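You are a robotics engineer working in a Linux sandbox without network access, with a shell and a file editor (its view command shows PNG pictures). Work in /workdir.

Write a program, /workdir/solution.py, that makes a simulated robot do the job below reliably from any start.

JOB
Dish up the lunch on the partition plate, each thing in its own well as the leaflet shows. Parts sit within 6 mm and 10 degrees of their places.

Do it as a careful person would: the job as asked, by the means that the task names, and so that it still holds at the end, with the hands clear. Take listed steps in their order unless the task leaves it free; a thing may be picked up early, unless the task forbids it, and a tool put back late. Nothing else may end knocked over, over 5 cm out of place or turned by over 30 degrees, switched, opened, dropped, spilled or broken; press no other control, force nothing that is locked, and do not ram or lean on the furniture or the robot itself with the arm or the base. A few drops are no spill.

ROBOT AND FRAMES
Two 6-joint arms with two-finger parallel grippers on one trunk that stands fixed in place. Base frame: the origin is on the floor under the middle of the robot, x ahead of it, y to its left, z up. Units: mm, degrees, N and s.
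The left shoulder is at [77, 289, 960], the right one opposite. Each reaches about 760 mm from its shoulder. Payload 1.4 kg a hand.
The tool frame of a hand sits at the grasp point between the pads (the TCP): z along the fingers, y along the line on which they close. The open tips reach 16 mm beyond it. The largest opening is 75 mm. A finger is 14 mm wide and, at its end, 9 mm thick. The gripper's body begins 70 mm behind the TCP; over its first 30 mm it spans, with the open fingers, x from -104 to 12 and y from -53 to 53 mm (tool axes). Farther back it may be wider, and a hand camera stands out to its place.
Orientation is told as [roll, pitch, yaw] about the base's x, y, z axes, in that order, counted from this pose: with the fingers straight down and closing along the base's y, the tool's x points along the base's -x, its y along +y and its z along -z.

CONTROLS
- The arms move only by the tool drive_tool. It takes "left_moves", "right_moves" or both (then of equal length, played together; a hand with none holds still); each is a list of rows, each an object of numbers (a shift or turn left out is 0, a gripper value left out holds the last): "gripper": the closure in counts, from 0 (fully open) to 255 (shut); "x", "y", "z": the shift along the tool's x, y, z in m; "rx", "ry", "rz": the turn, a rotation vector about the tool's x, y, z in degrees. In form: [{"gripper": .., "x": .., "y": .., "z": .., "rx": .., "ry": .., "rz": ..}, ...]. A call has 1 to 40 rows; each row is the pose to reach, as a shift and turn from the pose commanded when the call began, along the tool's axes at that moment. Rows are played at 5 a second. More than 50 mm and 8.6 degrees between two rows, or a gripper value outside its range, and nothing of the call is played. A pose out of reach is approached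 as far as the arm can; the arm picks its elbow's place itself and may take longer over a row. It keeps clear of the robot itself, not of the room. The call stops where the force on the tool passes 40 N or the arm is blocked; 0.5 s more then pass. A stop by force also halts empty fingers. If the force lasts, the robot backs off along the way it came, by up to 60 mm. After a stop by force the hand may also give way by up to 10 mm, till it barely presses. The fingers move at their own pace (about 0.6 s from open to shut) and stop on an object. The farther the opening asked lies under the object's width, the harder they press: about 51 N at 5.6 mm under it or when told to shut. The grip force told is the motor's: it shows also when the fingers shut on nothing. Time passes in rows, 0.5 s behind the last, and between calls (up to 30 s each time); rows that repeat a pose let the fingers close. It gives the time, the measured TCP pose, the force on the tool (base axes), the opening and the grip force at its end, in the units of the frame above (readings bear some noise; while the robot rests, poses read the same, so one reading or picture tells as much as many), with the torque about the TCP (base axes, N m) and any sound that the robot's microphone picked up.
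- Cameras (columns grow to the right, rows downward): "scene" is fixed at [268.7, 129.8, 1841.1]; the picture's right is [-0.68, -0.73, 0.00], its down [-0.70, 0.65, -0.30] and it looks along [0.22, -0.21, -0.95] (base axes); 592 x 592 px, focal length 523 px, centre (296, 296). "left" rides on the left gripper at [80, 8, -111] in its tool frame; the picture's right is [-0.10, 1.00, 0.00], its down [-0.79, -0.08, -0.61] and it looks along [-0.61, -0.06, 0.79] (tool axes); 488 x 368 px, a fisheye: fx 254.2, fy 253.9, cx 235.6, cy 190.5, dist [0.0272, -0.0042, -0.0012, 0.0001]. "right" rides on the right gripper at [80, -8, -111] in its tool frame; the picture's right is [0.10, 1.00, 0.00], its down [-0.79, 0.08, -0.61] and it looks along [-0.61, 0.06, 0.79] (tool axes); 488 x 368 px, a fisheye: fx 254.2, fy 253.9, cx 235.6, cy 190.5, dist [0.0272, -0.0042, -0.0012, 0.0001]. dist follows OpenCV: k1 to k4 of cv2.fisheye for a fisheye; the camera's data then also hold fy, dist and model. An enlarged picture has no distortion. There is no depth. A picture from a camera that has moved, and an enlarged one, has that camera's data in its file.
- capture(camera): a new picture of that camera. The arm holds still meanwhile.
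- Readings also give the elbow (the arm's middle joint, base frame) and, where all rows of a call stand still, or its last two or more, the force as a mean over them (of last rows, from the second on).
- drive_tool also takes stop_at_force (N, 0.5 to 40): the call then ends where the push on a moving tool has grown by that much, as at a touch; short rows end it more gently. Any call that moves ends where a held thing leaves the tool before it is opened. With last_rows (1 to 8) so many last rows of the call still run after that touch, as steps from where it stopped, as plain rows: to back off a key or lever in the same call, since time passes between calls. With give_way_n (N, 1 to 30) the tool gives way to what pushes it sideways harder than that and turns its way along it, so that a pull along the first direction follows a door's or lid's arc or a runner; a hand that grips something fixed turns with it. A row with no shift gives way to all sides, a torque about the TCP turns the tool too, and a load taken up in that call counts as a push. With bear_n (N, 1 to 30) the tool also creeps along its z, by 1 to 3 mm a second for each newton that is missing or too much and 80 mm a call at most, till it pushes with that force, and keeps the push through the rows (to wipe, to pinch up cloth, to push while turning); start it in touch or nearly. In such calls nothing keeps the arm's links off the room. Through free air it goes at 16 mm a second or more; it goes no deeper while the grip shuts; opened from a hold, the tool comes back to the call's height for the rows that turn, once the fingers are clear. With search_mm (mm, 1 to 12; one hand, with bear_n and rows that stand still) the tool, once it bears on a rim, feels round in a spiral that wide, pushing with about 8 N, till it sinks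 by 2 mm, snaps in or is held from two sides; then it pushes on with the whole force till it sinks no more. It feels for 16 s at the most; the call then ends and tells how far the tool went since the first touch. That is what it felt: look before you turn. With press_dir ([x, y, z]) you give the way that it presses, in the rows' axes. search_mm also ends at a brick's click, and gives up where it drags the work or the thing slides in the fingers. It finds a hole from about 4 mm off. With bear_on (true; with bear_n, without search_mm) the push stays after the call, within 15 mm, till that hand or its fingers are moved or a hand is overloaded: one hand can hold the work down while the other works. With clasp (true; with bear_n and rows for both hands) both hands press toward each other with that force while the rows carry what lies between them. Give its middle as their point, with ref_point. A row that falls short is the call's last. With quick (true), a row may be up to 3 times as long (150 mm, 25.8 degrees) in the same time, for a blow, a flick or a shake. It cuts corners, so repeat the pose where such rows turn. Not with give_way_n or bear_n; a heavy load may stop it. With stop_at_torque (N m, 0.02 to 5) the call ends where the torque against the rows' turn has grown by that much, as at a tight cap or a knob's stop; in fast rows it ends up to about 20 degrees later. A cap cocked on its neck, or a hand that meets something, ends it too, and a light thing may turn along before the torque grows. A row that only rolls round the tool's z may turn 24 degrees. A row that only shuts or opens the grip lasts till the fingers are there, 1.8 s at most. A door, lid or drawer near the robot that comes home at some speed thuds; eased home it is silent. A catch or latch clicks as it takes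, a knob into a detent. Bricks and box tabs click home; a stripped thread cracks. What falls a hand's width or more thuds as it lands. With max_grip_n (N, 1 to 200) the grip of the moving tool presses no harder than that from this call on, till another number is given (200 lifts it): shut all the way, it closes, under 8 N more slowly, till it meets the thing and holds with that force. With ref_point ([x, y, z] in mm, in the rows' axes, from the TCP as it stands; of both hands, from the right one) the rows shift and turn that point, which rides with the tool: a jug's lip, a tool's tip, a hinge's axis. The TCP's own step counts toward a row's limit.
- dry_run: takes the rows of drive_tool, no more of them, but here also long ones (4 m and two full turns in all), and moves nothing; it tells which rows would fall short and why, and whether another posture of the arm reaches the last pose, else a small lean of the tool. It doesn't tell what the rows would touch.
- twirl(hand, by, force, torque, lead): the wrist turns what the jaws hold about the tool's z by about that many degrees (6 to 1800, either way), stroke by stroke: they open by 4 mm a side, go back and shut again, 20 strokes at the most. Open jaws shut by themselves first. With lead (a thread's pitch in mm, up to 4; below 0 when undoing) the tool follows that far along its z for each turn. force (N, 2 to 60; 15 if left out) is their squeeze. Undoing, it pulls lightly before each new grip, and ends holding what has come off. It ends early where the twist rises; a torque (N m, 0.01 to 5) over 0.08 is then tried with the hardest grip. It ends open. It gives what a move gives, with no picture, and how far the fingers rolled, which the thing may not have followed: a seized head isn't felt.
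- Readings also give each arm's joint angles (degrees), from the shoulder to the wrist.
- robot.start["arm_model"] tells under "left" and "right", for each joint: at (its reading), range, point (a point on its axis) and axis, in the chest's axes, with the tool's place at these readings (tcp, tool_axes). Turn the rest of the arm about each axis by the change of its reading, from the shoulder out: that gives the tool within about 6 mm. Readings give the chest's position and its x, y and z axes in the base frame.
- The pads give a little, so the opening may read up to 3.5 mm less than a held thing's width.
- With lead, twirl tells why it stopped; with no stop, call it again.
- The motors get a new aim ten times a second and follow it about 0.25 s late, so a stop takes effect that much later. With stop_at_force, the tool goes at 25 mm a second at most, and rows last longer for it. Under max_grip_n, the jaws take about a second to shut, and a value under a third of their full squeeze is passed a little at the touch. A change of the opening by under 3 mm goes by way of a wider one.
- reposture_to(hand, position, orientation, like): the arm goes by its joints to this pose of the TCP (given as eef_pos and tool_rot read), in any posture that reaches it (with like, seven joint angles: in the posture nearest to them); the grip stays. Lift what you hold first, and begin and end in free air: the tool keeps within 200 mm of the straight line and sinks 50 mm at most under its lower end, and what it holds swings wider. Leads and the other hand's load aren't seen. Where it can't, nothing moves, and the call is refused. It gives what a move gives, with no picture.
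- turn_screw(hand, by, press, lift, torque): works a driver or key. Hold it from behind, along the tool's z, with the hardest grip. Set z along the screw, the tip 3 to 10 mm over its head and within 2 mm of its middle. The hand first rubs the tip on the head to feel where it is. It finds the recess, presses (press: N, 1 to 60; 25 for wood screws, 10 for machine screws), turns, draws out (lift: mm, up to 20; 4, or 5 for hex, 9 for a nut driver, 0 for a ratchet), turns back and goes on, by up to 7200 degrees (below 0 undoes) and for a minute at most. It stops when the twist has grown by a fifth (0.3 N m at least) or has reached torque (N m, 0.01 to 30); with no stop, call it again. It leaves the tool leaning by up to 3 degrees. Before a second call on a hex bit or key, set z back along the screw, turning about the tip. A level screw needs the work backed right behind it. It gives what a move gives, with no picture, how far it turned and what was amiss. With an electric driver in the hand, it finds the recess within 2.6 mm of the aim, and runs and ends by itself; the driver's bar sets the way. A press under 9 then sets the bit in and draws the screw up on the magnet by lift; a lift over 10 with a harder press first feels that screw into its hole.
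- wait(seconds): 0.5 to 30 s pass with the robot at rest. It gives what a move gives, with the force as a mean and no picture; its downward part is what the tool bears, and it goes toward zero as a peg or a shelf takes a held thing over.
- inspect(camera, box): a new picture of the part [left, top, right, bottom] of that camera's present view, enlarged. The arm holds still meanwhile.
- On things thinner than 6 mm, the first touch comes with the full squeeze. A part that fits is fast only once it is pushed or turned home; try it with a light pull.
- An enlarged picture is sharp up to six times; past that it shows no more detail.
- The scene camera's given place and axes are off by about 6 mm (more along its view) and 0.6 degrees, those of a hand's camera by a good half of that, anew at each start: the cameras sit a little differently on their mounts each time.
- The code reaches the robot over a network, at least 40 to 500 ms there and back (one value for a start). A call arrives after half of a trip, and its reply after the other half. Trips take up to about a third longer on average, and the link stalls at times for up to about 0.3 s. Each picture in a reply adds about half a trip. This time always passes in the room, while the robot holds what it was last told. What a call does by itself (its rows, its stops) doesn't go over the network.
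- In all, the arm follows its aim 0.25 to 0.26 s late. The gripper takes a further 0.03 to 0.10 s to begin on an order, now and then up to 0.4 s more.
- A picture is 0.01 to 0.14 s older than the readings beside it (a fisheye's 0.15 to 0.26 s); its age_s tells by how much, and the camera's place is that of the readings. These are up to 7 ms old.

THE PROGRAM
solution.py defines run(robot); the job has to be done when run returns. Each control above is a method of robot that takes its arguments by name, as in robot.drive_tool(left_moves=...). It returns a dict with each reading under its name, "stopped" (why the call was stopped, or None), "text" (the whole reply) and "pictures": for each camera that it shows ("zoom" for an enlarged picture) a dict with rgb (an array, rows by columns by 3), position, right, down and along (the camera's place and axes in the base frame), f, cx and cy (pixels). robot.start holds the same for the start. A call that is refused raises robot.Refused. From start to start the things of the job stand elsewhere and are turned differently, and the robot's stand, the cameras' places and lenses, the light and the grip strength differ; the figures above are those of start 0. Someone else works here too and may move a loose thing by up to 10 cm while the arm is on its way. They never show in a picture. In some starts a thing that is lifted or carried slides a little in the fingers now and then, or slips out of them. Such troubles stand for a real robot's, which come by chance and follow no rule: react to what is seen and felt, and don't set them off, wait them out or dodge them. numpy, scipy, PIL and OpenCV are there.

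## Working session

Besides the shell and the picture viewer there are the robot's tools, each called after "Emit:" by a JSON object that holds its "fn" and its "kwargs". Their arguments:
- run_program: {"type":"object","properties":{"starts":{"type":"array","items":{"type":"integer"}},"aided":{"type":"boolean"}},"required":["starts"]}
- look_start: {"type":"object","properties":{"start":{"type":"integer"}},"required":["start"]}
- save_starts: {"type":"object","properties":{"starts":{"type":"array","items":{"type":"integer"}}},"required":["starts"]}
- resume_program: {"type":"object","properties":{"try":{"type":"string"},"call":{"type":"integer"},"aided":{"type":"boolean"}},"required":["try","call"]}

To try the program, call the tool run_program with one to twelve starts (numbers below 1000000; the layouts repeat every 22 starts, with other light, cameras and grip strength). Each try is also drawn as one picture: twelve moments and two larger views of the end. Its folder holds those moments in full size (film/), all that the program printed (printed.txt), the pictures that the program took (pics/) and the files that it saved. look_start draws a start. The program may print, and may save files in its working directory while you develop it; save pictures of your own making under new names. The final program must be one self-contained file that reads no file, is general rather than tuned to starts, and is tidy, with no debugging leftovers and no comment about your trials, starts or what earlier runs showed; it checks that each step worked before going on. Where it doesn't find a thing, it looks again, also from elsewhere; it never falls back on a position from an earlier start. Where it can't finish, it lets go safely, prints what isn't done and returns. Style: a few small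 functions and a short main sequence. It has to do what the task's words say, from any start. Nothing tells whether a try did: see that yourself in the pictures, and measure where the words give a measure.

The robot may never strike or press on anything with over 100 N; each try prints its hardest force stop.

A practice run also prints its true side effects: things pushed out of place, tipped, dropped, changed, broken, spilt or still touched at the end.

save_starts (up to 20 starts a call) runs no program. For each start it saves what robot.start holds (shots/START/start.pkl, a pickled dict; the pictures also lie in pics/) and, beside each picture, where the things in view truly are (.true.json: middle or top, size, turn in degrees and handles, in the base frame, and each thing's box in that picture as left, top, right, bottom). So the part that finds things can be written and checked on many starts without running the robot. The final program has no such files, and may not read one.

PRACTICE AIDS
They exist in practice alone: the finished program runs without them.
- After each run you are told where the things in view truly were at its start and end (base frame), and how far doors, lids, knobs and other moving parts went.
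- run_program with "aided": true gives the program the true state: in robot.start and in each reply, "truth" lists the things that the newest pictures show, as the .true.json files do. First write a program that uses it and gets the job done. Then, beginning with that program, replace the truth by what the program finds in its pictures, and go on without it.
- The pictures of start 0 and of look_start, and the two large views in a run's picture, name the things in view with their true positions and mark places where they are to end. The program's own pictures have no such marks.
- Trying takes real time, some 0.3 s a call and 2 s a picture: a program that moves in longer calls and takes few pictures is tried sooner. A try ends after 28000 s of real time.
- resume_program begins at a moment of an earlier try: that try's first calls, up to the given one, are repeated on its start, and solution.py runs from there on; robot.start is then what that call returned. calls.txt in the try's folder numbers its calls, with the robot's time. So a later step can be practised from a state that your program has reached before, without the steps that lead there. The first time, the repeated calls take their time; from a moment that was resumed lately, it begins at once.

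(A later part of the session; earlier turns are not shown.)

Emit:
{"fn": "run_program", "kwargs": {"starts": [16]}}

```text
start 16: the program ran to its end; ended at 7 s after 10 calls; force stops 0; side effects: none; picture: runs/004_start16/film.png
truly, at the start (base frame, mm): partition plate middle [440.0, -30.0, 757.0], turned -90.0 degrees; dal cup middle [448.0, 345.0, 769.0], turned -79.0 degrees; rasam cup middle [273.0, 243.0, 766.0], turned -115.0 degrees; greens cup middle [395.0, 269.0, 769.0], turned -5.0 degrees; curd cup middle [375.0, 378.0, 769.0], turned -90.0 degrees; small tumbler middle [668.0, 61.0, 777.0], turned -178.0 degrees; rice bowl middle [667.0, 230.0, 767.0], turned -66.0 degrees; spice powder cup middle [479.0, -270.0, 763.0], turned -80.0 degrees; cashew cup middle [520.0, -419.0, 763.0], turned 159.0 degrees; vadai middle [297.0, -320.0, 759.0], turned -168.0 degrees; jaggery cake middle [333.0, -452.0, 758.0], turned 76.0 degrees; sesame ball middle [269.0, -207.0, 756.0], turned -176.0 degrees; vadai middle [413.0, -404.0, 759.0], turned -85.0 degrees; jaggery cake middle [398.0, -262.0, 758.0], turned 113.0 degrees; sesame ball middle [421.0, -482.0, 756.0], turned -19.0 degrees; blue-handled spoon middle [605.0, -340.0, 757.0], turned -90.0 degrees
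truly, at the end (base frame, mm): partition plate middle [440.0, -30.0, 757.0], turned -90.0 degrees; dal cup middle [448.0, 345.0, 769.0], turned -79.0 degrees; rasam cup middle [273.0, 243.0, 766.0], turned -115.0 degrees; greens cup middle [395.0, 269.0, 769.0], turned -5.0 degrees; curd cup middle [375.0, 378.0, 769.0], turned -90.0 degrees; small tumbler middle [668.0, 61.0, 777.0], turned -178.0 degrees; rice bowl middle [667.0, 230.0, 767.0], turned -66.0 degrees; spice powder cup middle [479.0, -270.0, 763.0], turned -80.0 degrees; cashew cup middle [520.0, -419.0, 763.0], turned 159.0 degrees; vadai middle [297.0, -320.0, 759.0], turned -168.0 degrees; jaggery cake middle [333.0, -452.0, 758.0], turned 76.0 degrees; sesame ball middle [269.0, -207.0, 756.0], turned -176.0 degrees; vadai middle [413.0, -404.0, 759.0], turned -85.0 degrees; jaggery cake middle [398.0, -262.0, 758.0], turned 113.0 degrees; sesame ball middle [421.0, -482.0, 756.0], turned -19.0 degrees; blue-handled spoon middle [605.0, -340.0, 757.0], turned -90.0 degrees
ef_pos', 'right_tool_rot', 'right_contact_force', 'right_mean force', 'right_torque', 'right_grip_width', 'right_grasp_force', 'right_joint angles', 'right_elbow', 'chest position', 'chest axes', 'pictures'])
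clock: 4.2
left_eef_pos: [265.7, 384.3, 962.2]
left_tool_rot: [-0.1, 0.2, -0.1]
left_contact_force: [0.0, -0.3, -0.6]
left_mean force: [-0.85, -0.33, -0.31]
left_torque: [0.02, 0.02, 0.02]
left_grip_width: 75.0
left_grasp_force: 0.0
left_joint angles: [-18.7, -1.5, 0.0, 110.2, 71.6, 90.0, -18.8]
left_elbow: [71.6, 302.8, 1223.4]
right_eef_pos: [309.0, -536.8, 1011.8]
right_tool_rot: [-0.2, 0.1, -0.1]
right_contact_force: [-0.7, 0.8, -1.1]
right_mean force: [-0.84, 0.67, -0.47]
right_torque: [-0.02, 0.01, 0.0]
right_grip_width: 75.0
right_grasp_force: 0.0
right_joint angles: [-38.8, 24.5, 0.0, 67.5, 88.0, 90.2, -38.8]
right_elbow: [160.8, -379.1, 1201.1]
chest position: [0.0, -0.1, 960.0]
chest axes: [[1.0, 0.0, 0.0], [0.0, 1.0, 0.0], [0.0, 0.0, 1.0]]
0.4724099636077881 dict_keys(['stopped', 'text', 'clock', 'left_eef_pos', 'left_tool_rot', 'left_contact_force', 'left_torque', 'left_grip_width', 'left_grasp_force', 'left_joint angles', 'left_elbow', 'right_eef_pos', 'right_tool_rot', 'right_contact_force', 'right_torque', 'right_grip_width', 'right_grasp_force', 'right_joint angles', 'right_elbow', 'chest position', 'chest axes', 'pictures'])
clock: 5.4
left_eef_pos: [350.9, 350.2, 949.7]
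left_tool_rot: [0.0, -0.1, -0.3]
left_contact_force: [-0.7, 0.2, -1.3]
left_torque: [-0.01, 0.04, 0.01]
left_grip_width: 75.0
left_grasp_force: 0.0
left_joint angles: [-8.5, 14.7, 0.0, 94.7, 70.4, 90.0, -8.8]
left_elbow: [148.0, 312.4, 1214.9]
right_eef_pos: [309.0, -536.8, 1011.8]
right_tool_rot: [-0.2, 0.0, -0.1]
right_contact_force: [-1.2, 0.3, -0.8]
right_torque: [0.0, 0.02, 0.02]
right_grip_width: 75.0
right_grasp_force: 0.0
right_joint angles: [-38.9, 24.5, 0.0, 67.4, 88.0, 90.2, -38.8]
right_elbow: [160.8, -379.1, 1201.1]
chest position: [0.0, -0.1, 960.0]
chest axes: [[1.0, 0.0, -0.0001], [0.0, 1.0, 0.0], [0.0001, 0.0, 1.0]]
0.8037605285644531 dict_keys(['stopped', 'text', '2.16 times; it has an f, cx and cy of its own', 'pictures'])
2.16 times; it has an f, cx and cy of its own
{'position': array([ 270.8,  357.4, 1059.7]), 'right': array([ 1.024e-01,  9.948e-01, -6.000e-04]), 'down': array([ 0.7859, -0.0805,  0.613 ]), 'along': array([ 0.6097, -0.0633, -0.7901]), 'f': 549.3, 'cx': 205.0, 'cy': 218.1, 'age_s': 0.192, 'rgb': (488, 488, 3)}
['Refused', 'start']
```

```bash
cd /workdir; grep -v -E "^(left|right|chest)" runs/004_start16/printed.txt | cut -c1-600; ls runs/004_start16/pics/*.png; python3 -c "
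from PIL import Image
import numpy as np,glob
f=sorted(glob.glob('runs/004_start16/pics/*zoom.png'))
L=lambda i:np.array(Image.open(f[i]).convert('RGB').resize((592,592)))
Image.fromarray(np.vstack([np.hstack([L(1),L(2),L(3)]),np.hstack([L(0),L(4),L(4)*0])])).save('tmp/a.png')
"
```

```text
0.8496344089508057 dict_keys(['stopped', 'text', 'clock', 'left_eef_pos', 'left_tool_rot', 'left_contact_force', 'left_torque', 'left_grip_width', 'left_grasp_force', 'left_joint angles', 'left_elbow', 'right_eef_pos', 'right_tool_rot', 'right_contact_force', 'right_torque', 'right_grip_width', 'right_grasp_force', 'right_joint angles', 'right_elbow', 'right hand out of reach, approached as far as the arm can', "left joints allow a turn about the tool's z of", "right joints allow a turn about the tool's z of", 'chest position', 'chest axes', 'pictures']) dict_keys([])
clock: 2.3
0.6376805305480957 dict_keys(['stopped', 'text', 'taken', 'pictures']) dict_keys(['scene'])
taken
0.2422950267791748 dict_keys(['stopped', 'text', 'left hand would fall short', 'pictures'])
0.4474766254425049 dict_keys(['stopped', 'text', 'clock', 'left_eef_pos', 'left_tool_rot', 'left_contact_force', 'left_mean force', 'left_torque', 'left_grip_width', 'left_grasp_force', 'left_joint angles', 'left_elbow', 'right_eef_pos', 'right_tool_rot', 'right_contact_force', 'right_mean force', 'right_torque', 'right_grip_width', 'right_grasp_force', 'right_joint angles', 'right_elbow', 'chest position', 'chest axes', 'pictures'])
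clock: 4.2
0.4724099636077881 dict_keys(['stopped', 'text', 'clock', 'left_eef_pos', 'left_tool_rot', 'left_contact_force', 'left_torque', 'left_grip_width', 'left_grasp_force', 'left_joint angles', 'left_elbow', 'right_eef_pos', 'right_tool_rot', 'right_contact_force', 'right_torque', 'right_grip_width', 'right_grasp_force', 'right_joint angles', 'right_elbow', 'chest position', 'chest axes', 'pictures'])
clock: 5.4
0.8037605285644531 dict_keys(['stopped', 'text', '2.16 times; it has an f, cx and cy of its own', 'pictures'])
2.16 times; it has an f, cx and cy of its own
{'position': array([ 270.8,  357.4, 1059.7]), 'right': array([ 1.024e-01,  9.948e-01, -6.000e-04]), 'down': array([ 0.7859, -0.0805,  0.613 ]), 'along': array([ 0.6097, -0.0633, -0.7901]), 'f': 549.3, 'cx': 205.0, 'cy': 218.1, 'age_s': 0.192, 'rgb': (488, 488, 3)}
['Refused', 'start']
runs/004_start16/pics/000_left.png
runs/004_start16/pics/000_right.png
runs/004_start16/pics/000_scene.png
runs/004_start16/pics/002_scene.png
runs/004_start16/pics/006_zoom.png
runs/004_start16/pics/007_zoom.png
runs/004_start16/pics/008_zoom.png
runs/004_start16/pics/009_zoom.png
runs/004_start16/pics/010_zoom.png
```

View /workdir/tmp/a.png

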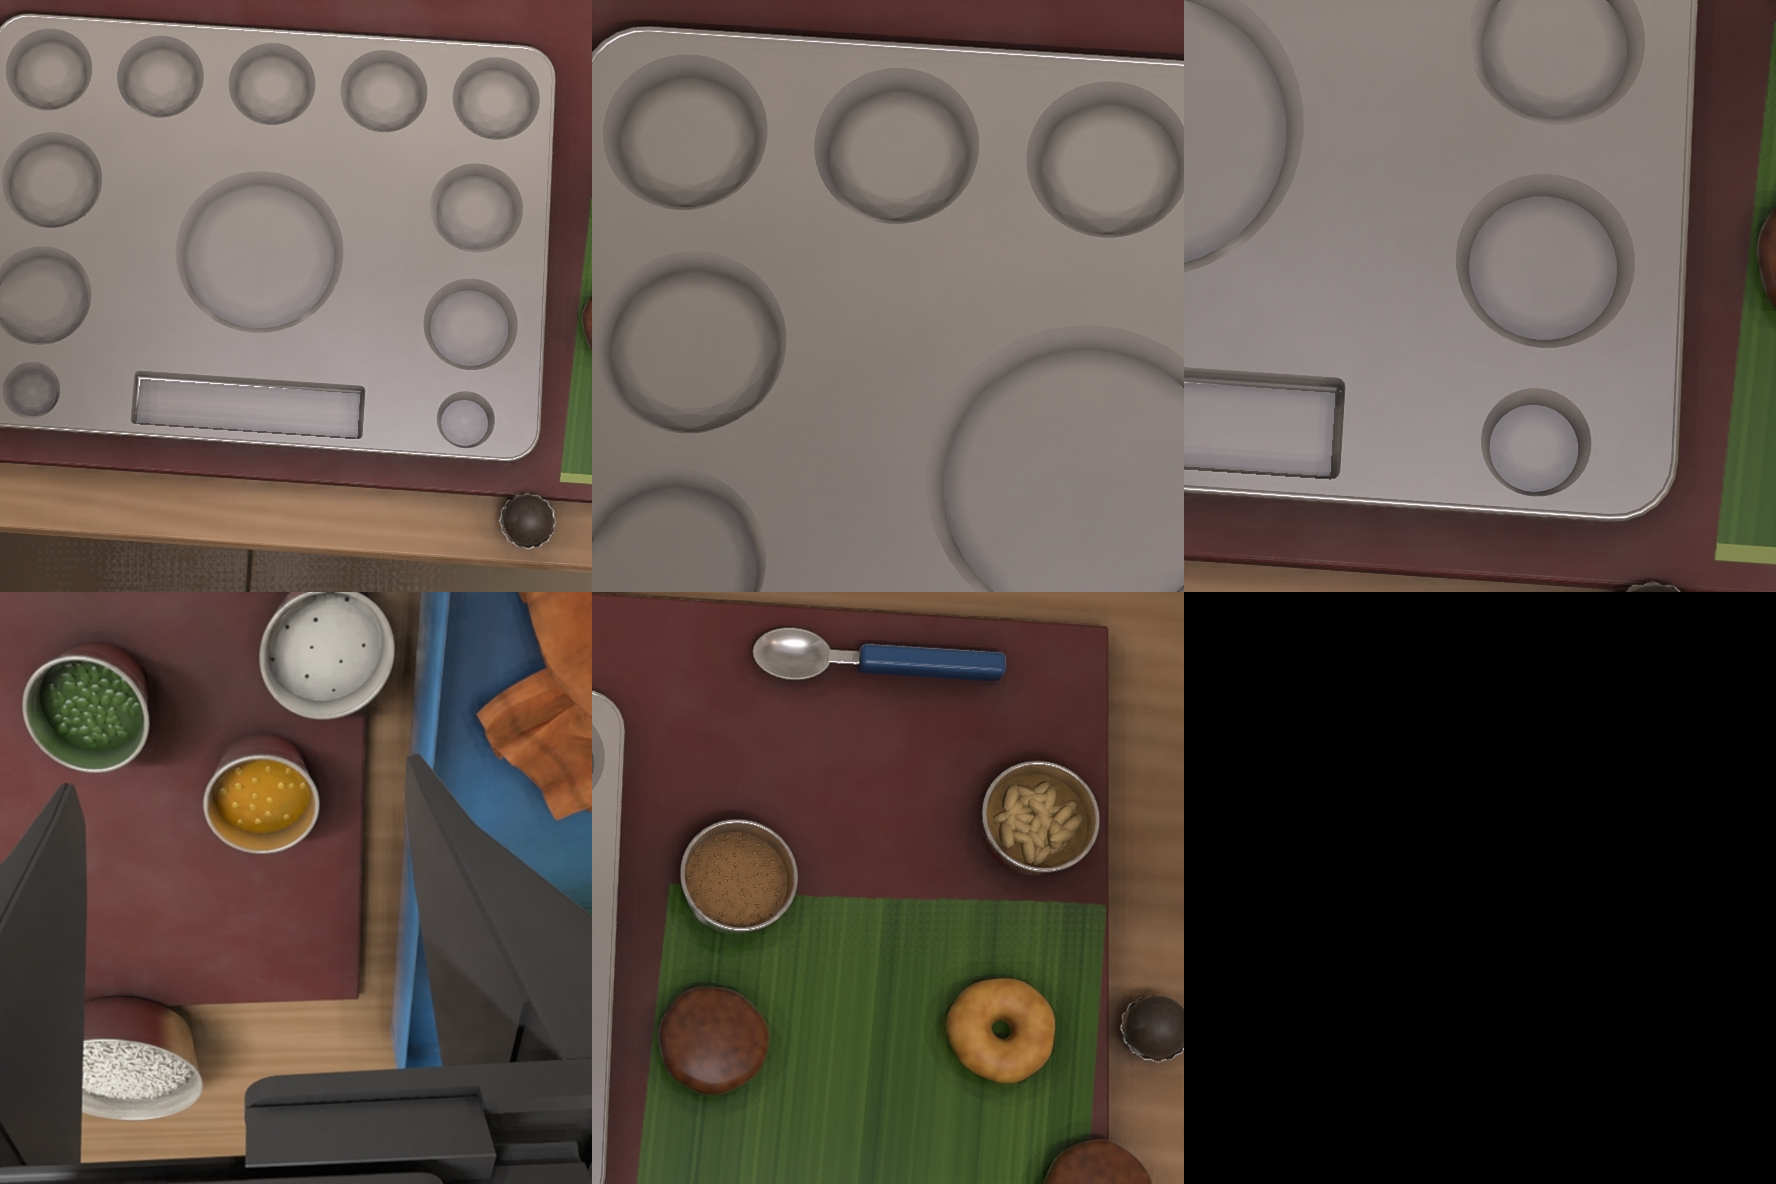

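```bash
cd /workdir; cat > solution.py <<'E'
import time, numpy as np
def proj(p,X):
    d=np.array(X,float)-p['position']
    return np.array([d@p['right'],d@p['down']])/(d@p['along'])*p['f']+[p['cx'],p['cy']]
def zoom(robot,X,size):
    p=robot.start['pictures']['scene']
    u=proj(p,X); h=size/2*p['f']/np.linalg.norm(np.array(X)-p['position'])
    h=max(h,10)
    b=[int(max(0,u[0]-h)),int(max(0,u[1]-h)),int(min(591,u[0]+h)),int(min(591,u[1]+h))]
    return robot.inspect(camera='scene',box=b)
def run(robot):
    s=robot.start
    T=s['truth']
    r=robot.reposture_to(hand='left',position=[100,600,1000],orientation=[0,0,70])
    r=robot.reposture_to(hand='right',position=[100,-600,1000],orientation=[0,0,-70])
    robot.capture(camera='scene')
    for t in T:
        zoom(robot,t['centre'],max(t['size'])*1.3+20)
        print(t)
    r=robot.reposture_to(hand='right',position=[400,-350,850],orientation=[0,0,0])
    print(r['text'])
    zoom(robot,[420,-350,930],300)
    r=robot.reposture_to(hand='right',position=[400,-350,850],orientation=[0,0,90])
    print(r['text'])
    zoom(robot,[420,-350,930],300)
    r=robot.drive_tool(right_moves=[dict(gripper=255)]*2)
    print(r['text'])
    zoom(robot,[420,-350,930],300)
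E
```

```text
(no output)
```

Emit:
{"fn": "run_program", "kwargs": {"starts": [13,10], "aided": true}}

```text
start 13: the program ran to its end; ended at 20 s after 25 calls; force stops 1, the hardest at 45 N; side effects: none; picture: runs/005_start13/film.png
truly, at the start (base frame, mm): partition plate middle [390.0, -30.0, 757.0], turned -90.0 degrees; dal cup middle [622.0, 93.0, 759.0], turned 70.0 degrees; rasam cup middle [290.0, 230.0, 769.0], turned -90.0 degrees; greens cup middle [375.0, 349.0, 769.0], turned 35.0 degrees; curd cup middle [269.0, 321.0, 769.0], turned 13.0 degrees; small tumbler middle [408.0, 266.0, 787.0], turned -6.0 degrees; rice bowl middle [525.0, 341.0, 771.0], turned 81.0 degrees; spice powder cup middle [485.0, -280.0, 763.0], turned -90.0 degrees; cashew cup middle [544.0, -458.0, 763.0], turned 138.0 degrees; vadai middle [250.0, -261.0, 759.0], turned 130.0 degrees; jaggery cake middle [268.0, -434.0, 758.0], turned -89.0 degrees; sesame ball middle [449.0, -373.0, 766.0], turned 97.0 degrees; vadai middle [361.0, -441.0, 759.0], turned 83.0 degrees; jaggery cake middle [370.0, -269.0, 758.0], turned 68.0 degrees; sesame ball middle [460.0, -459.0, 766.0], turned -137.0 degrees; blue-handled spoon middle [555.0, -340.0, 757.0], turned -90.0 degrees
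truly, at the end (base frame, mm): partition plate middle [390.0, -30.0, 757.0], turned -90.0 degrees; dal cup middle [622.0, 93.0, 759.0], turned 70.0 degrees; rasam cup middle [290.0, 230.0, 769.0], turned -90.0 degrees; greens cup middle [375.0, 349.0, 769.0], turned 35.0 degrees; curd cup middle [269.0, 321.0, 769.0], turned 13.0 degrees; small tumbler middle [408.0, 266.0, 787.0], turned -6.0 degrees; rice bowl middle [525.0, 341.0, 771.0], turned 81.0 degrees; spice powder cup middle [485.0, -280.0, 763.0], turned -90.0 degrees; cashew cup middle [544.0, -458.0, 763.0], turned 138.0 degrees; vadai middle [250.0, -261.0, 759.0], turned 130.0 degrees; jaggery cake middle [268.0, -434.0, 758.0], turned -89.0 degrees; sesame ball middle [449.0, -373.0, 766.0], turned 97.0 degrees; vadai middle [361.0, -441.0, 759.0], turned 83.0 degrees; jaggery cake middle [370.0, -269.0, 758.0], turned 68.0 degrees; sesame ball middle [460.0, -459.0, 766.0], turned -137.0 degrees; blue-handled spoon middle [555.0, -340.0, 757.0], turned -90.0 degrees
: -137.0, 'tilt': 0, 'foot_top_z': [750.0, 782.0]}
{'name': 'blue-handled spoon', 'centre': [555.0, -340.0, 757.0], 'size': [128.0, 28.0, 15.0], 'yaw': -90.0, 'tilt': 0, 'foot_top_z': [750.0, 765.0]}
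clock: 14.8
left_eef_pos: [210.7, 568.6, 998.7]
left_tool_rot: [0.0, -1.2, 57.9]
left_contact_force: [0.0, 0.0, -0.3]
left_torque: [-0.02, 0.0, 0.0]
left_grip_width: 74.8
left_grasp_force: 0.0
left_joint angles: [-60.3, 16.7, 0.0, 80.9, 81.2, 90.0, -2.4]
left_elbow: [108.5, 382.3, 1212.6]
right_eef_pos: [401.1, -349.7, 850.4]
right_tool_rot: [0.3, -0.2, -0.2]
right_contact_force: [-1.1, -0.2, -0.4]
right_torque: [0.0, -0.03, 0.03]
right_grip_width: 75.1
right_grasp_force: 0.1
right_joint angles: [-7.5, 30.6, 0.0, 95.6, 53.6, 89.7, -7.3]
right_elbow: [215.4, -319.7, 1186.6]
chest position: [-0.1, 0.1, 960.1]
chest axes: [[1.0, 0.0002, 0.0], [-0.0002, 1.0, 0.0], [0.0, 0.0, 1.0]]
stops so far: 1, the hardest at 45 N
clock: 16.9
left_eef_pos: [210.9, 568.5, 998.6]
left_tool_rot: [0.0, -1.2, 57.9]
left_contact_force: [-0.4, -0.2, -0.3]
left_torque: [0.03, -0.01, 0.01]
left_grip_width: 74.8
left_grasp_force: 0.1
left_joint angles: [-60.3, 16.7, 0.0, 80.9, 81.2, 90.0, -2.4]
left_elbow: [108.5, 382.3, 1212.6]
right_eef_pos: [399.1, -350.3, 849.8]
right_tool_rot: [0.0, -0.1, 89.9]
right_contact_force: [-1.1, 1.3, 0.2]
right_torque: [-0.02, 0.04, 0.01]
right_grip_width: 75.1
right_grasp_force: 0.0
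right_joint angles: [-1.1, 21.1, 0.0, 110.0, 48.8, 89.9, -91.0]
right_elbow: [174.4, -299.9, 1202.9]
chest position: [-0.1, 0.0, 960.1]
chest axes: [[1.0, 0.0, 0.0], [0.0, 1.0, 0.0], [0.0, 0.0, 1.0]]
stops so far: 1, the hardest at 45 N
clock: 19.0
left_eef_pos: [210.8, 568.5, 998.6]
left_tool_rot: [0.0, -1.2, 57.9]
left_contact_force: [0.1, -0.3, 0.2]
left_mean force: [0.01, 0.0, 0.11]
left_torque: [-0.03, -0.03, 0.0]
left_grip_width: 74.8
left_grasp_force: 0.0
left_joint angles: [-60.3, 16.7, 0.0, 80.9, 81.2, 90.0, -2.4]
left_elbow: [108.5, 382.3, 1212.6]
right_eef_pos: [399.8, -350.2, 850.3]
right_tool_rot: [-0.1, -0.1, 89.9]
right_contact_force: [0.3, 0.0, 1.0]
right_mean force: [0.28, 0.21, -0.16]
right_torque: [-0.03, 0.02, 0.06]
right_grip_width: 0.3
right_grasp_force: 40.6
right_joint angles: [-1.1, 21.2, 0.0, 109.8, 48.9, 89.9, -91.0]
right_elbow: [174.4, -299.9, 1202.9]
right joints allow a turn about the tool's z of: [220.0, -20.0]
chest position: [-0.1, 0.0, 960.1]
chest axes: [[1.0, 0.0, 0.0], [0.0, 1.0, 0.0], [0.0, 0.0, 1.0]]
stops so far: 1, the hardest at 45 N

start 10: the program ran to its end; ended at 14 s after 25 calls; force stops 0; side effects: none; picture: runs/005_start10/film.png
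truly, at the start (base frame, mm): partition plate middle [490.0, 70.0, 757.0], turned -90.0 degrees; dal cup middle [541.0, 469.0, 769.0], turned -155.0 degrees; rasam cup middle [369.0, 320.0, 769.0], turned 5.0 degrees; greens cup middle [493.0, 298.0, 769.0], turned -77.0 degrees; curd cup middle [380.0, 458.0, 769.0], turned -46.0 degrees; small tumbler middle [730.0, 119.0, 765.0], turned 49.0 degrees; rice bowl middle [684.0, 437.0, 771.0], turned 19.0 degrees; spice powder cup middle [630.0, -374.0, 759.0], turned -99.0 degrees; cashew cup middle [585.0, -290.0, 763.0], turned -90.0 degrees; vadai middle [321.0, -171.0, 755.0], turned -52.0 degrees; jaggery cake middle [398.0, -340.0, 758.0], turned 104.0 degrees; sesame ball middle [440.0, -248.0, 766.0], turned 179.0 degrees; vadai middle [502.0, -340.0, 759.0], turned -133.0 degrees; jaggery cake middle [514.0, -180.0, 758.0], turned -1.0 degrees; sesame ball middle [595.0, -214.0, 766.0], turned 15.0 degrees; blue-handled spoon middle [655.0, -240.0, 757.0], turned -90.0 degrees
truly, at the end (base frame, mm): partition plate middle [490.0, 70.0, 757.0], turned -90.0 degrees; dal cup middle [541.0, 469.0, 769.0], turned -155.0 degrees; rasam cup middle [369.0, 320.0, 769.0], turned 5.0 degrees; greens cup middle [493.0, 298.0, 769.0], turned -77.0 degrees; curd cup middle [380.0, 458.0, 769.0], turned -46.0 degrees; small tumbler middle [730.0, 119.0, 765.0], turned 49.0 degrees; rice bowl middle [684.0, 437.0, 771.0], turned 19.0 degrees; spice powder cup middle [630.0, -374.0, 759.0], turned -99.0 degrees; cashew cup middle [585.0, -290.0, 763.0], turned -90.0 degrees; vadai middle [321.0, -171.0, 755.0], turned -52.0 degrees; jaggery cake middle [398.0, -340.0, 758.0], turned 104.0 degrees; sesame ball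 middle [440.0, -248.0, 766.0], turned 179.0 degrees; vadai middle [502.0, -340.0, 759.0], turned -133.0 degrees; jaggery cake middle [514.0, -180.0, 758.0], turned -1.0 degrees; sesame ball middle [595.0, -214.0, 766.0], turned 15.0 degrees; blue-handled spoon middle [655.0, -240.0, 757.0], turned -90.0 degrees
t_top_z': [750.0, 766.0]}
{'name': 'sesame ball', 'centre': [595.0, -214.0, 766.0], 'size': [34.0, 34.0, 32.0], 'yaw': 15.0, 'tilt': 0, 'foot_top_z': [750.0, 782.0]}
{'name': 'blue-handled spoon', 'centre': [655.0, -240.0, 757.0], 'size': [128.0, 28.0, 15.0], 'yaw': -90.0, 'tilt': 0, 'foot_top_z': [750.0, 765.0]}
clock: 10.1
left_eef_pos: [99.4, 600.2, 999.9]
left_tool_rot: [0.1, -0.1, 70.0]
left_contact_force: [-0.5, -0.6, 1.4]
left_torque: [0.02, -0.01, 0.06]
left_grip_width: 74.9
left_grasp_force: 0.1
left_joint angles: [-80.9, 16.4, 0.0, 81.3, 82.2, 90.0, -10.9]
left_elbow: [73.2, 395.3, 1213.8]
right_eef_pos: [400.1, -349.7, 850.7]
right_tool_rot: [-0.1, -0.2, 0.2]
right_contact_force: [1.0, 0.9, 1.0]
right_torque: [-0.03, -0.01, 0.01]
right_grip_width: 75.0
right_grasp_force: 0.0
right_joint angles: [-7.4, 30.4, 0.0, 95.9, 53.5, 90.0, -7.5]
right_elbow: [212.9, -318.8, 1190.0]
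chest position: [0.0, 0.0, 960.1]
chest axes: [[1.0, 0.0001, 0.0], [-0.0001, 1.0, 0.0], [0.0, 0.0, 1.0]]
clock: 11.8
left_eef_pos: [99.6, 600.1, 999.9]
left_tool_rot: [0.1, -0.1, 70.0]
left_contact_force: [-0.5, 0.2, -0.1]
left_torque: [-0.03, 0.0, 0.0]
left_grip_width: 74.9
left_grasp_force: 0.0
left_joint angles: [-80.9, 16.4, 0.0, 81.3, 82.2, 90.0, -10.9]
left_elbow: [73.2, 395.3, 1213.8]
right_eef_pos: [400.0, -349.6, 849.8]
right_tool_rot: [0.2, 0.0, 89.8]
right_contact_force: [1.9, -0.3, -0.4]
right_torque: [0.0, 0.04, -0.02]
right_grip_width: 75.0
right_grasp_force: 0.1
right_joint angles: [-1.0, 21.6, 0.0, 109.5, 49.2, 90.0, -90.8]
right_elbow: [176.7, -303.6, 1205.5]
chest position: [0.0, -0.1, 960.1]
chest axes: [[1.0, 0.0, 0.0], [0.0, 1.0, 0.0], [0.0, 0.0, 1.0]]
clock: 13.6
left_eef_pos: [99.6, 600.1, 999.9]
left_tool_rot: [0.1, -0.1, 70.0]
left_contact_force: [0.5, 0.1, 0.2]
left_mean force: [-0.25, 0.45, 0.23]
left_torque: [-0.02, 0.0, 0.01]
left_grip_width: 74.9
left_grasp_force: 0.0
left_joint angles: [-80.9, 16.4, 0.0, 81.3, 82.2, 90.0, -10.9]
left_elbow: [73.2, 395.3, 1213.8]
right_eef_pos: [400.2, -349.8, 850.1]
right_tool_rot: [-0.1, 0.0, 89.9]
right_contact_force: [0.9, -0.6, -0.1]
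right_mean force: [0.14, -0.15, -0.07]
right_torque: [0.02, -0.04, 0.03]
right_grip_width: 0.0
right_grasp_force: 45.4
right_joint angles: [-1.0, 21.3, 0.0, 109.7, 48.9, 90.0, -90.9]
right_elbow: [177.2, -303.2, 1205.5]
right joints allow a turn about the tool's z of: [220.0, -20.0]
chest position: [0.0, -0.1, 960.1]
chest axes: [[1.0, 0.0, 0.0], [0.0, 1.0, 0.0], [0.0, 0.0, 1.0]]
```

```bash
cd /workdir; cat > tmp/mz.py <<'E'
import sys,glob,numpy as np
from PIL import Image, ImageDraw
# usage: mz.py out cols size files...
out,cols,size=sys.argv[1],int(sys.argv[2]),int(sys.argv[3]); fs=sys.argv[4:]
ims=[Image.open(f).convert('RGB') for f in fs]
h=int(size*ims[0].size[1]/ims[0].size[0])
M=Image.new('RGB',(cols*size,((len(ims)+cols-1)//cols)*h))
for i,(im,f) in enumerate(zip(ims,fs)):
    im=im.copy(); s=min(size/im.size[0],h/im.size[1]); im=im.resize((int(im.size[0]*s),int(im.size[1]*s)),Image.LANCZOS)
    ImageDraw.Draw(im).text((3,3),f.split('/')[-1][:-4],fill=(255,255,0))
    M.paste(im,((i%cols)*size,(i//cols)*h))
M.save(out)
E
python3 tmp/mz.py tmp/a.png 5 330 $(ls runs/005_start13/pics/*zoom.png | head -16) runs/005_start13/pics/003_scene.png;  python3 tmp/mz.py tmp/b.png 3 592 $(ls runs/005_start13/pics/*zoom.png | tail -3) $(ls runs/005_start10/pics/*zoom.png | tail -3)
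```

```text
(no output)
```

View /workdir/tmp/a.png

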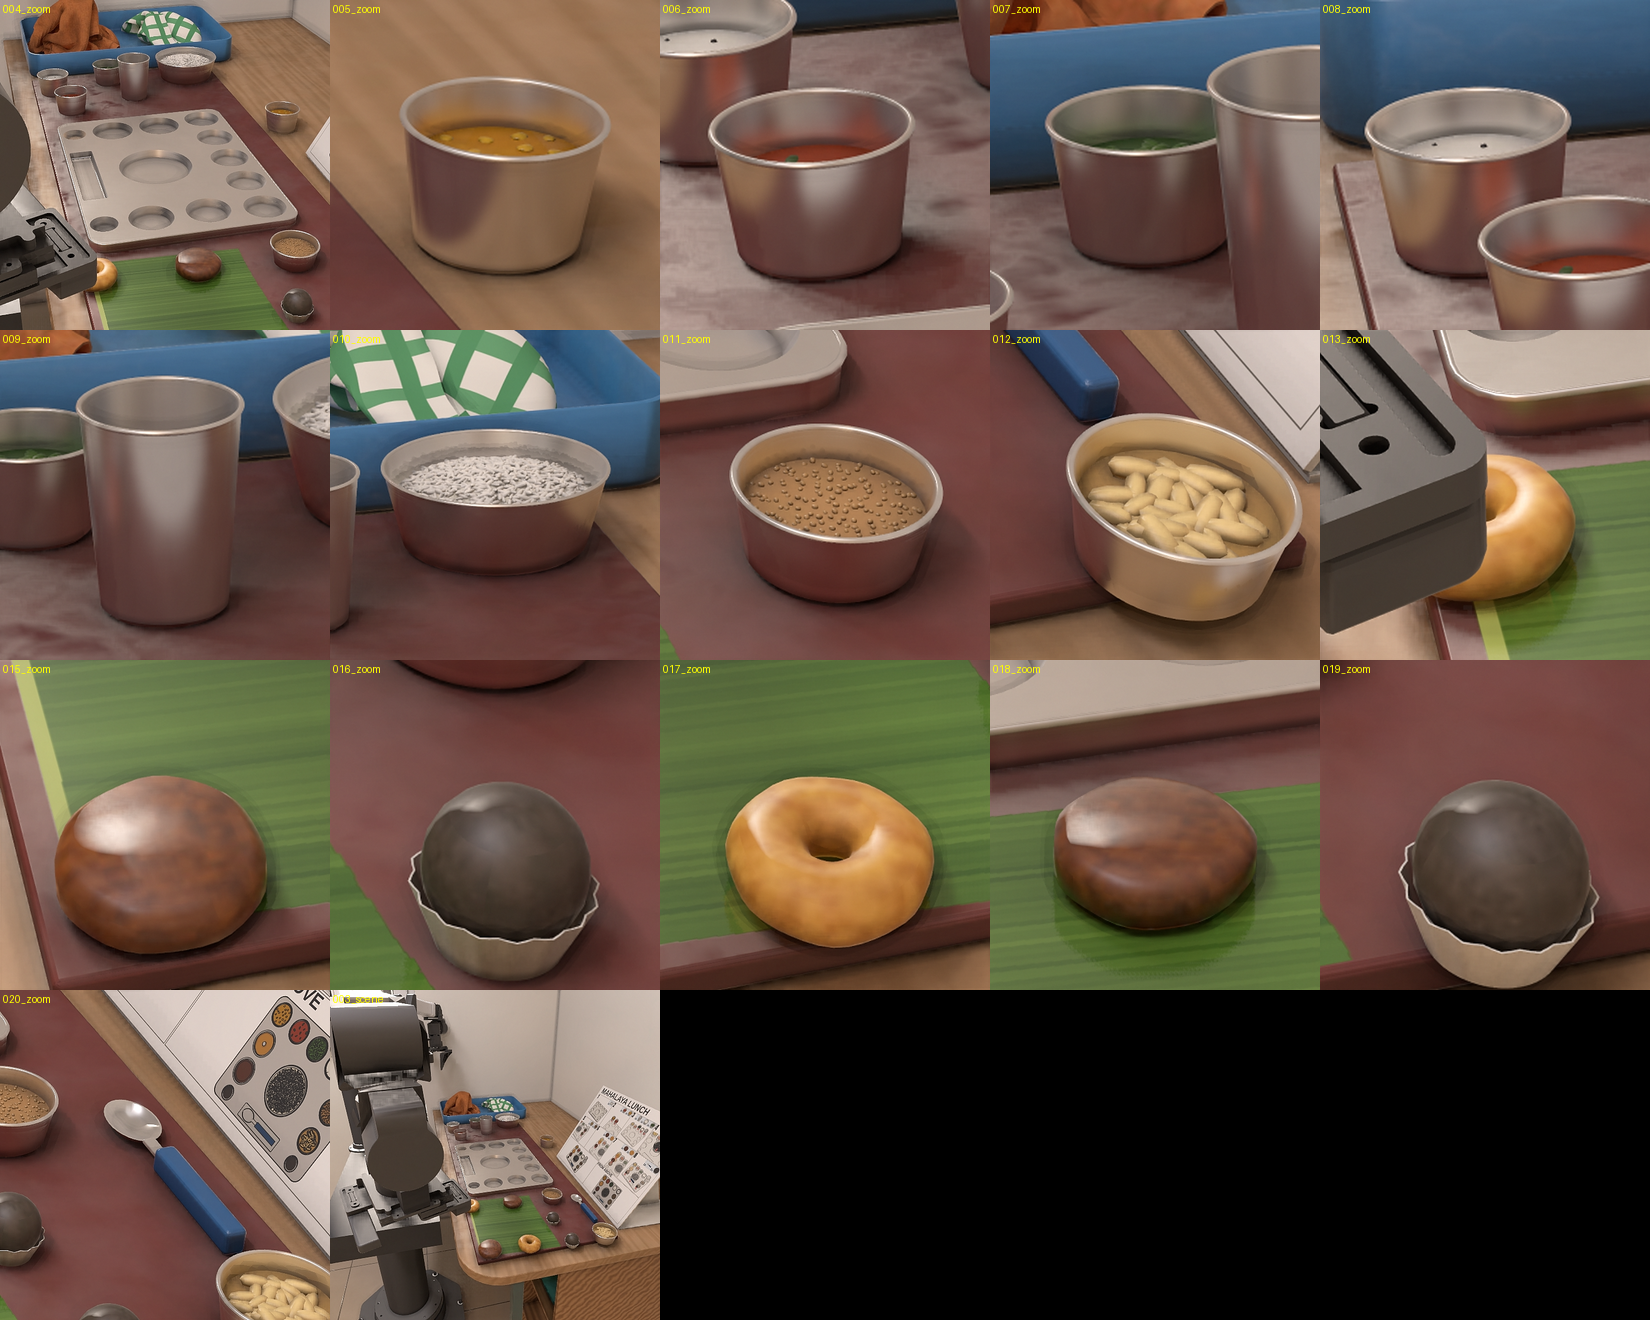

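View /workdir/tmp/b.png

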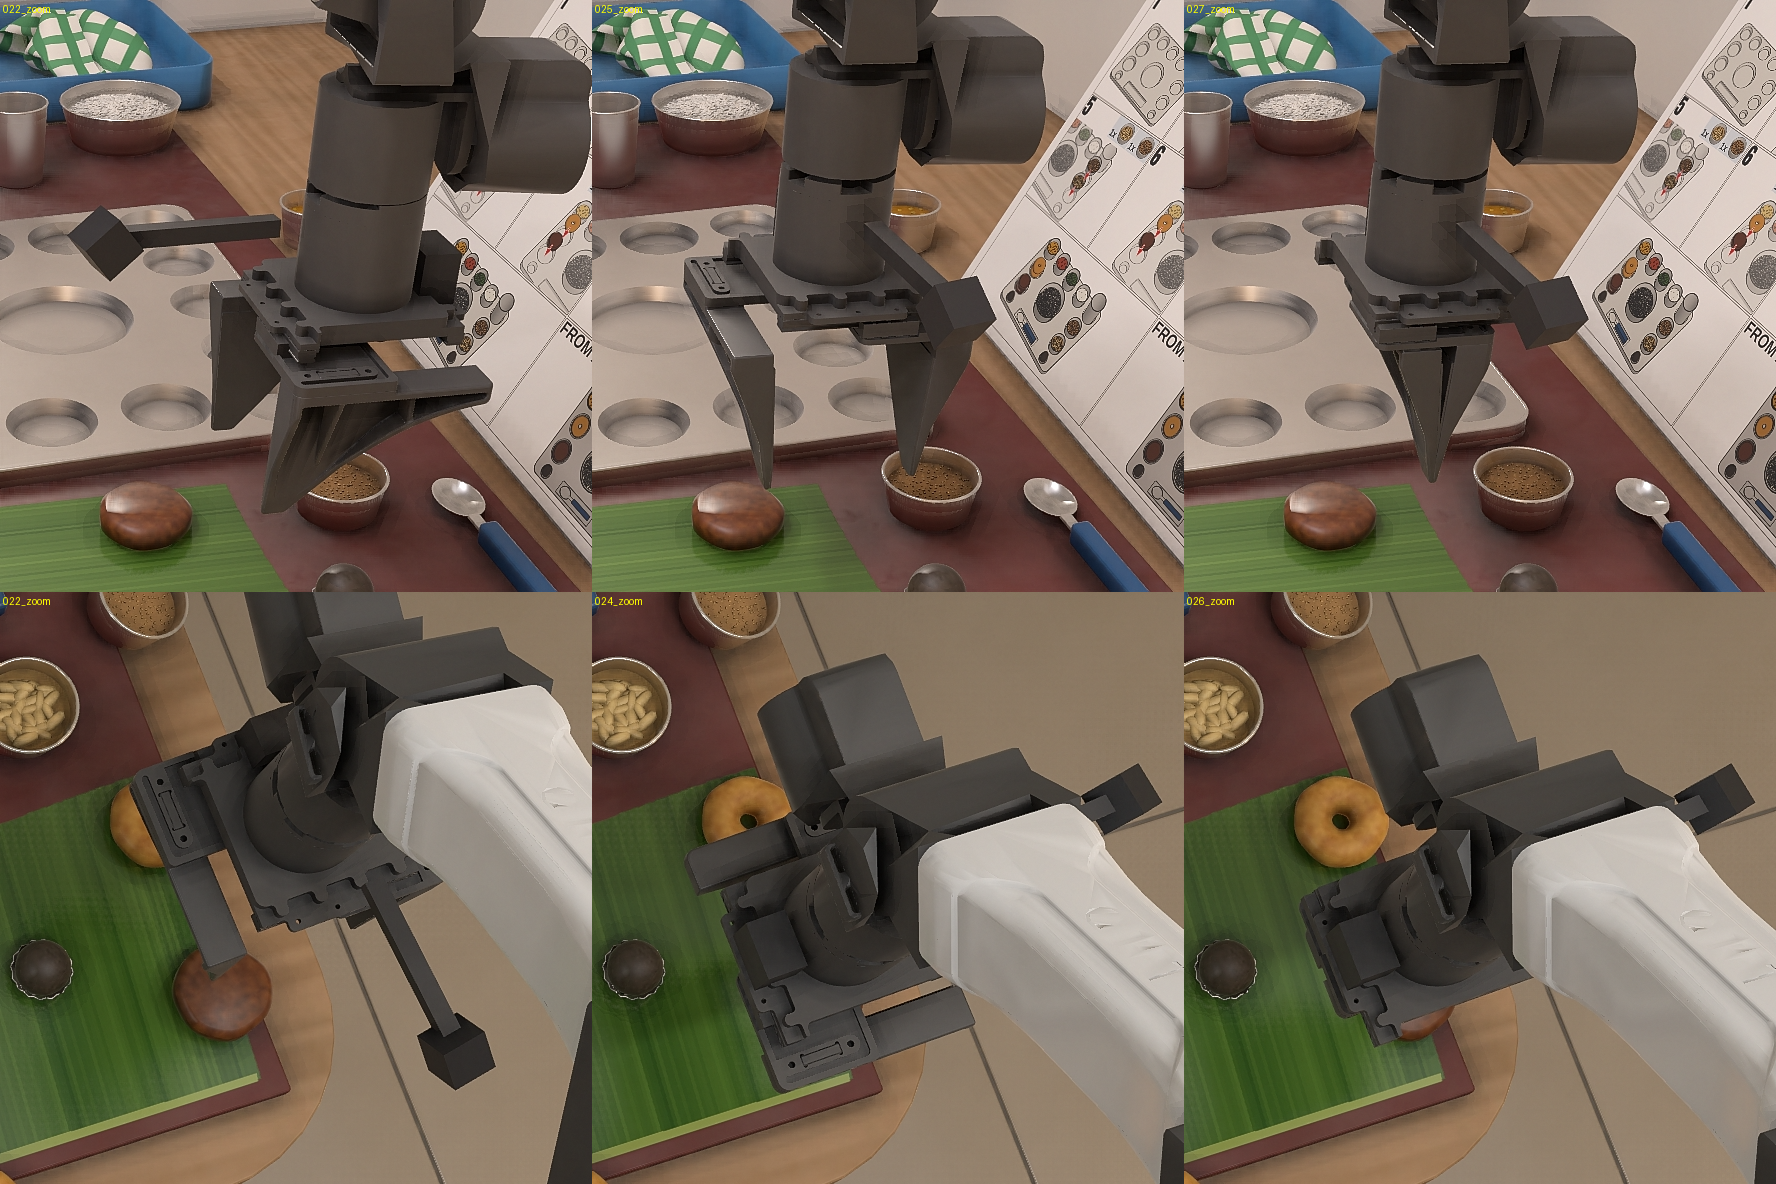

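```bash
cd /workdir; cat > tmp/dev.py <<'E'
import json,pickle,glob,numpy as np,cv2
from PIL import Image
def load(f):
    f=f.replace('.png','')
    p=json.load(open(f+'.json'))
    for k in('position','right','down','along','dist'):
        if k in p: p[k]=np.array(p[k],float)
    p['rgb']=np.array(Image.open(f+'.png').convert('RGB'))
    return p
def proj(p,X):
    d=np.asarray(X,float)-p['position']
    c=np.stack([d@p['right'],d@p['down'],d@p['along']],-1)
    if p.get('model')=='fisheye':
        r=np.hypot(c[...,0],c[...,1])+1e-9; t=np.arctan2(r,c[...,2]); k=p['dist']
        td=t*(1+k[0]*t**2+k[1]*t**4+k[2]*t**6+k[3]*t**8)
        return np.stack([p['f']*td*c[...,0]/r+p['cx'],p['fy']*td*c[...,1]/r+p['cy']],-1)
    return np.stack([c[...,0]/c[...,2]*p['f']+p['cx'],c[...,1]/c[...,2]*p['f']+p['cy']],-1)
def ortho(p,x0,x1,y0,y1,z,s):
    xs=np.arange(x1,x0,-s); ys=np.arange(y1,y0,-s)
    X=np.stack(np.broadcast_arrays(xs[:,None],ys[None,:],z),-1).astype(float)
    u=proj(p,X).astype(np.float32)
    return cv2.remap(p['rgb'],u[...,0],u[...,1],cv2.INTER_LINEAR)
def save(f,a): Image.fromarray(np.clip(a,0,255).astype(np.uint8)).save(f)
E
cat > tmp/pl.py <<'E'
import sys; sys.path.insert(0,'tmp')
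from dev import *
from scipy.optimize import least_squares
from scipy.ndimage import map_coordinates,gaussian_filter
for f,c in [('runs/004_start16/pics/007_zoom',(440,-30)),('runs/005_start10/pics/004_zoom',(490,70))]:
    p=load(f); s=0.25
    o=ortho(p,c[0]-170,c[0]+170,c[1]-215,c[1]+215,764,s)
    g=gaussian_filter(o.astype(float).mean(2),1.5)
    def val(x,y): return map_coordinates(g,[(170-x)/s,(215-y)/s],order=1)
    # outline
    t=np.linspace(-100,100,21); k=np.arange(-25,25,.25)
    def edge(ax,sg,half):
        out=[]
        for a in t:
            pos=sg*(half+k); v=val(pos,pos*0+a) if ax==0 else val(pos*0+a,pos)
            d=np.gradient(v); out.append(pos[np.argmin(d)])
        return np.polyfit(t,out,1)
    E=[edge(0,1,135),edge(0,-1,135),edge(1,1,180),edge(1,-1,180)]
    print(np.round(E,3))
    cx=(E[0][1]+E[1][1])/2; cy=(E[2][1]+E[3][1])/2; sc=360/(E[2][1]-E[3][1])
    print('centre',cx,cy,'scale',sc, 270/(E[0][1]-E[1][1]))
    W=[(100,144,27),(100,72,27),(100,0,27),(100,-72,27),(100,-144,27),(27,138,30),(-47,138,30),(27,-138,29),(-47,-138,29),(-107,138,18),(-107,-138,18),(-8,0,52)]
    an=np.linspace(0,2*np.pi,72,endpoint=False)
    for x,y,r in W:
        best=None
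        x+=cx;y+=cy
        for dx in np.arange(-5,5.1,.5):
          for dy in np.arange(-5,5.1,.5):
            rr=np.arange(r-3,r+3,.25)[:,None]
            v=val(x+dx+(rr+.5)*np.cos(an),y+dy+(rr+.5)*np.sin(an))-val(x+dx+(rr-.5)*np.cos(an),y+dy+(rr-.5)*np.sin(an))
            sc_=(np.sign(v)*np.sqrt(abs(v))).mean(1); i=sc_.argmax()
            if best is None or sc_[i]>best[0]: best=(sc_[i],x+dx,y+dy,rr[i,0])
        print(np.round([best[0],(best[1]-cx)*sc,(best[2]-cy)*sc,best[3]*sc],1))
        cv2.circle(o,(int((215-best[2])/s*16),int((170-best[1])/s*16)),int(best[3]/s*16),(255,0,0),1,cv2.LINE_AA,4)
    for x in range(-160,170,10): cv2.line(o,(int((215-cy)/s)-5,int((170-cx-x)/s)),(int((215-cy)/s)+5,int((170-cx-x)/s)),(0,0,255))
    for y in range(-200,210,10): cv2.line(o,(int((215-cy-y)/s),int((170-cx+107)/s)-5),(int((215-cy-y)/s),int((170-cx+107)/s)+5),(0,0,255))
    save('tmp/a.png',o)
E
python3 tmp/pl.py
```

```text
[[-1.00000e-02  1.32393e+02]
 [-9.00000e-03 -1.38179e+02]
 [ 7.70000e-02  1.59726e+02]
 [ 5.00000e-03 -1.87274e+02]]
centre -2.892857142857153 -13.773809523809533 scale 1.037463976945245 0.9978880675818375
[  3.5 101.2 154.6  27.5]
[  3.4 101.2  79.9  27.2]
[  2.8 100.6   5.2  26.7]
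[  2.2 101.7 -69.5  26.7]
[   1.6  102.7 -144.2   29. ]
[  4.4  24.9 146.3  32.7]
[  3.2 -53.4 145.8  32.7]
[   1.3   24.4 -138.    31.6]
[   1.2  -52.4 -138.    32.7]
[   4.4 -116.2  145.8   18.4]
[   0.9 -116.2 -138.    21.5]
[  2.8 -13.5   5.2  53.2]
[[-8.00000e-03  1.50738e+02]
 [-8.00000e-03 -1.24179e+02]
 [ 4.80000e-02  1.77488e+02]
 [ 2.00000e-03 -1.94464e+02]]
centre 13.279761904761898 -8.488095238095212 scale 0.9678658302394058 0.9821157926644437
[  4.6  95.8 137.9  27.3]
[ 4.8 96.3 67.8 27.3]
[ 5.1 97.3 -2.4 27.3]
[  5.   97.8 -72.6  27.3]
[   5.4   98.7 -143.2   27.3]
[  4.1  23.2 128.7  31. ]
[  2.8 -50.3 128.7  31.5]
[   4.6   25.6 -134.5   28.8]
[   5.8  -48.9 -135.    28.8]
[   1.7 -108.4  128.7   19.4]
[   7.8 -108.4 -135.5   17.4]
[  4.8 -12.6  -2.9  51.5]
```

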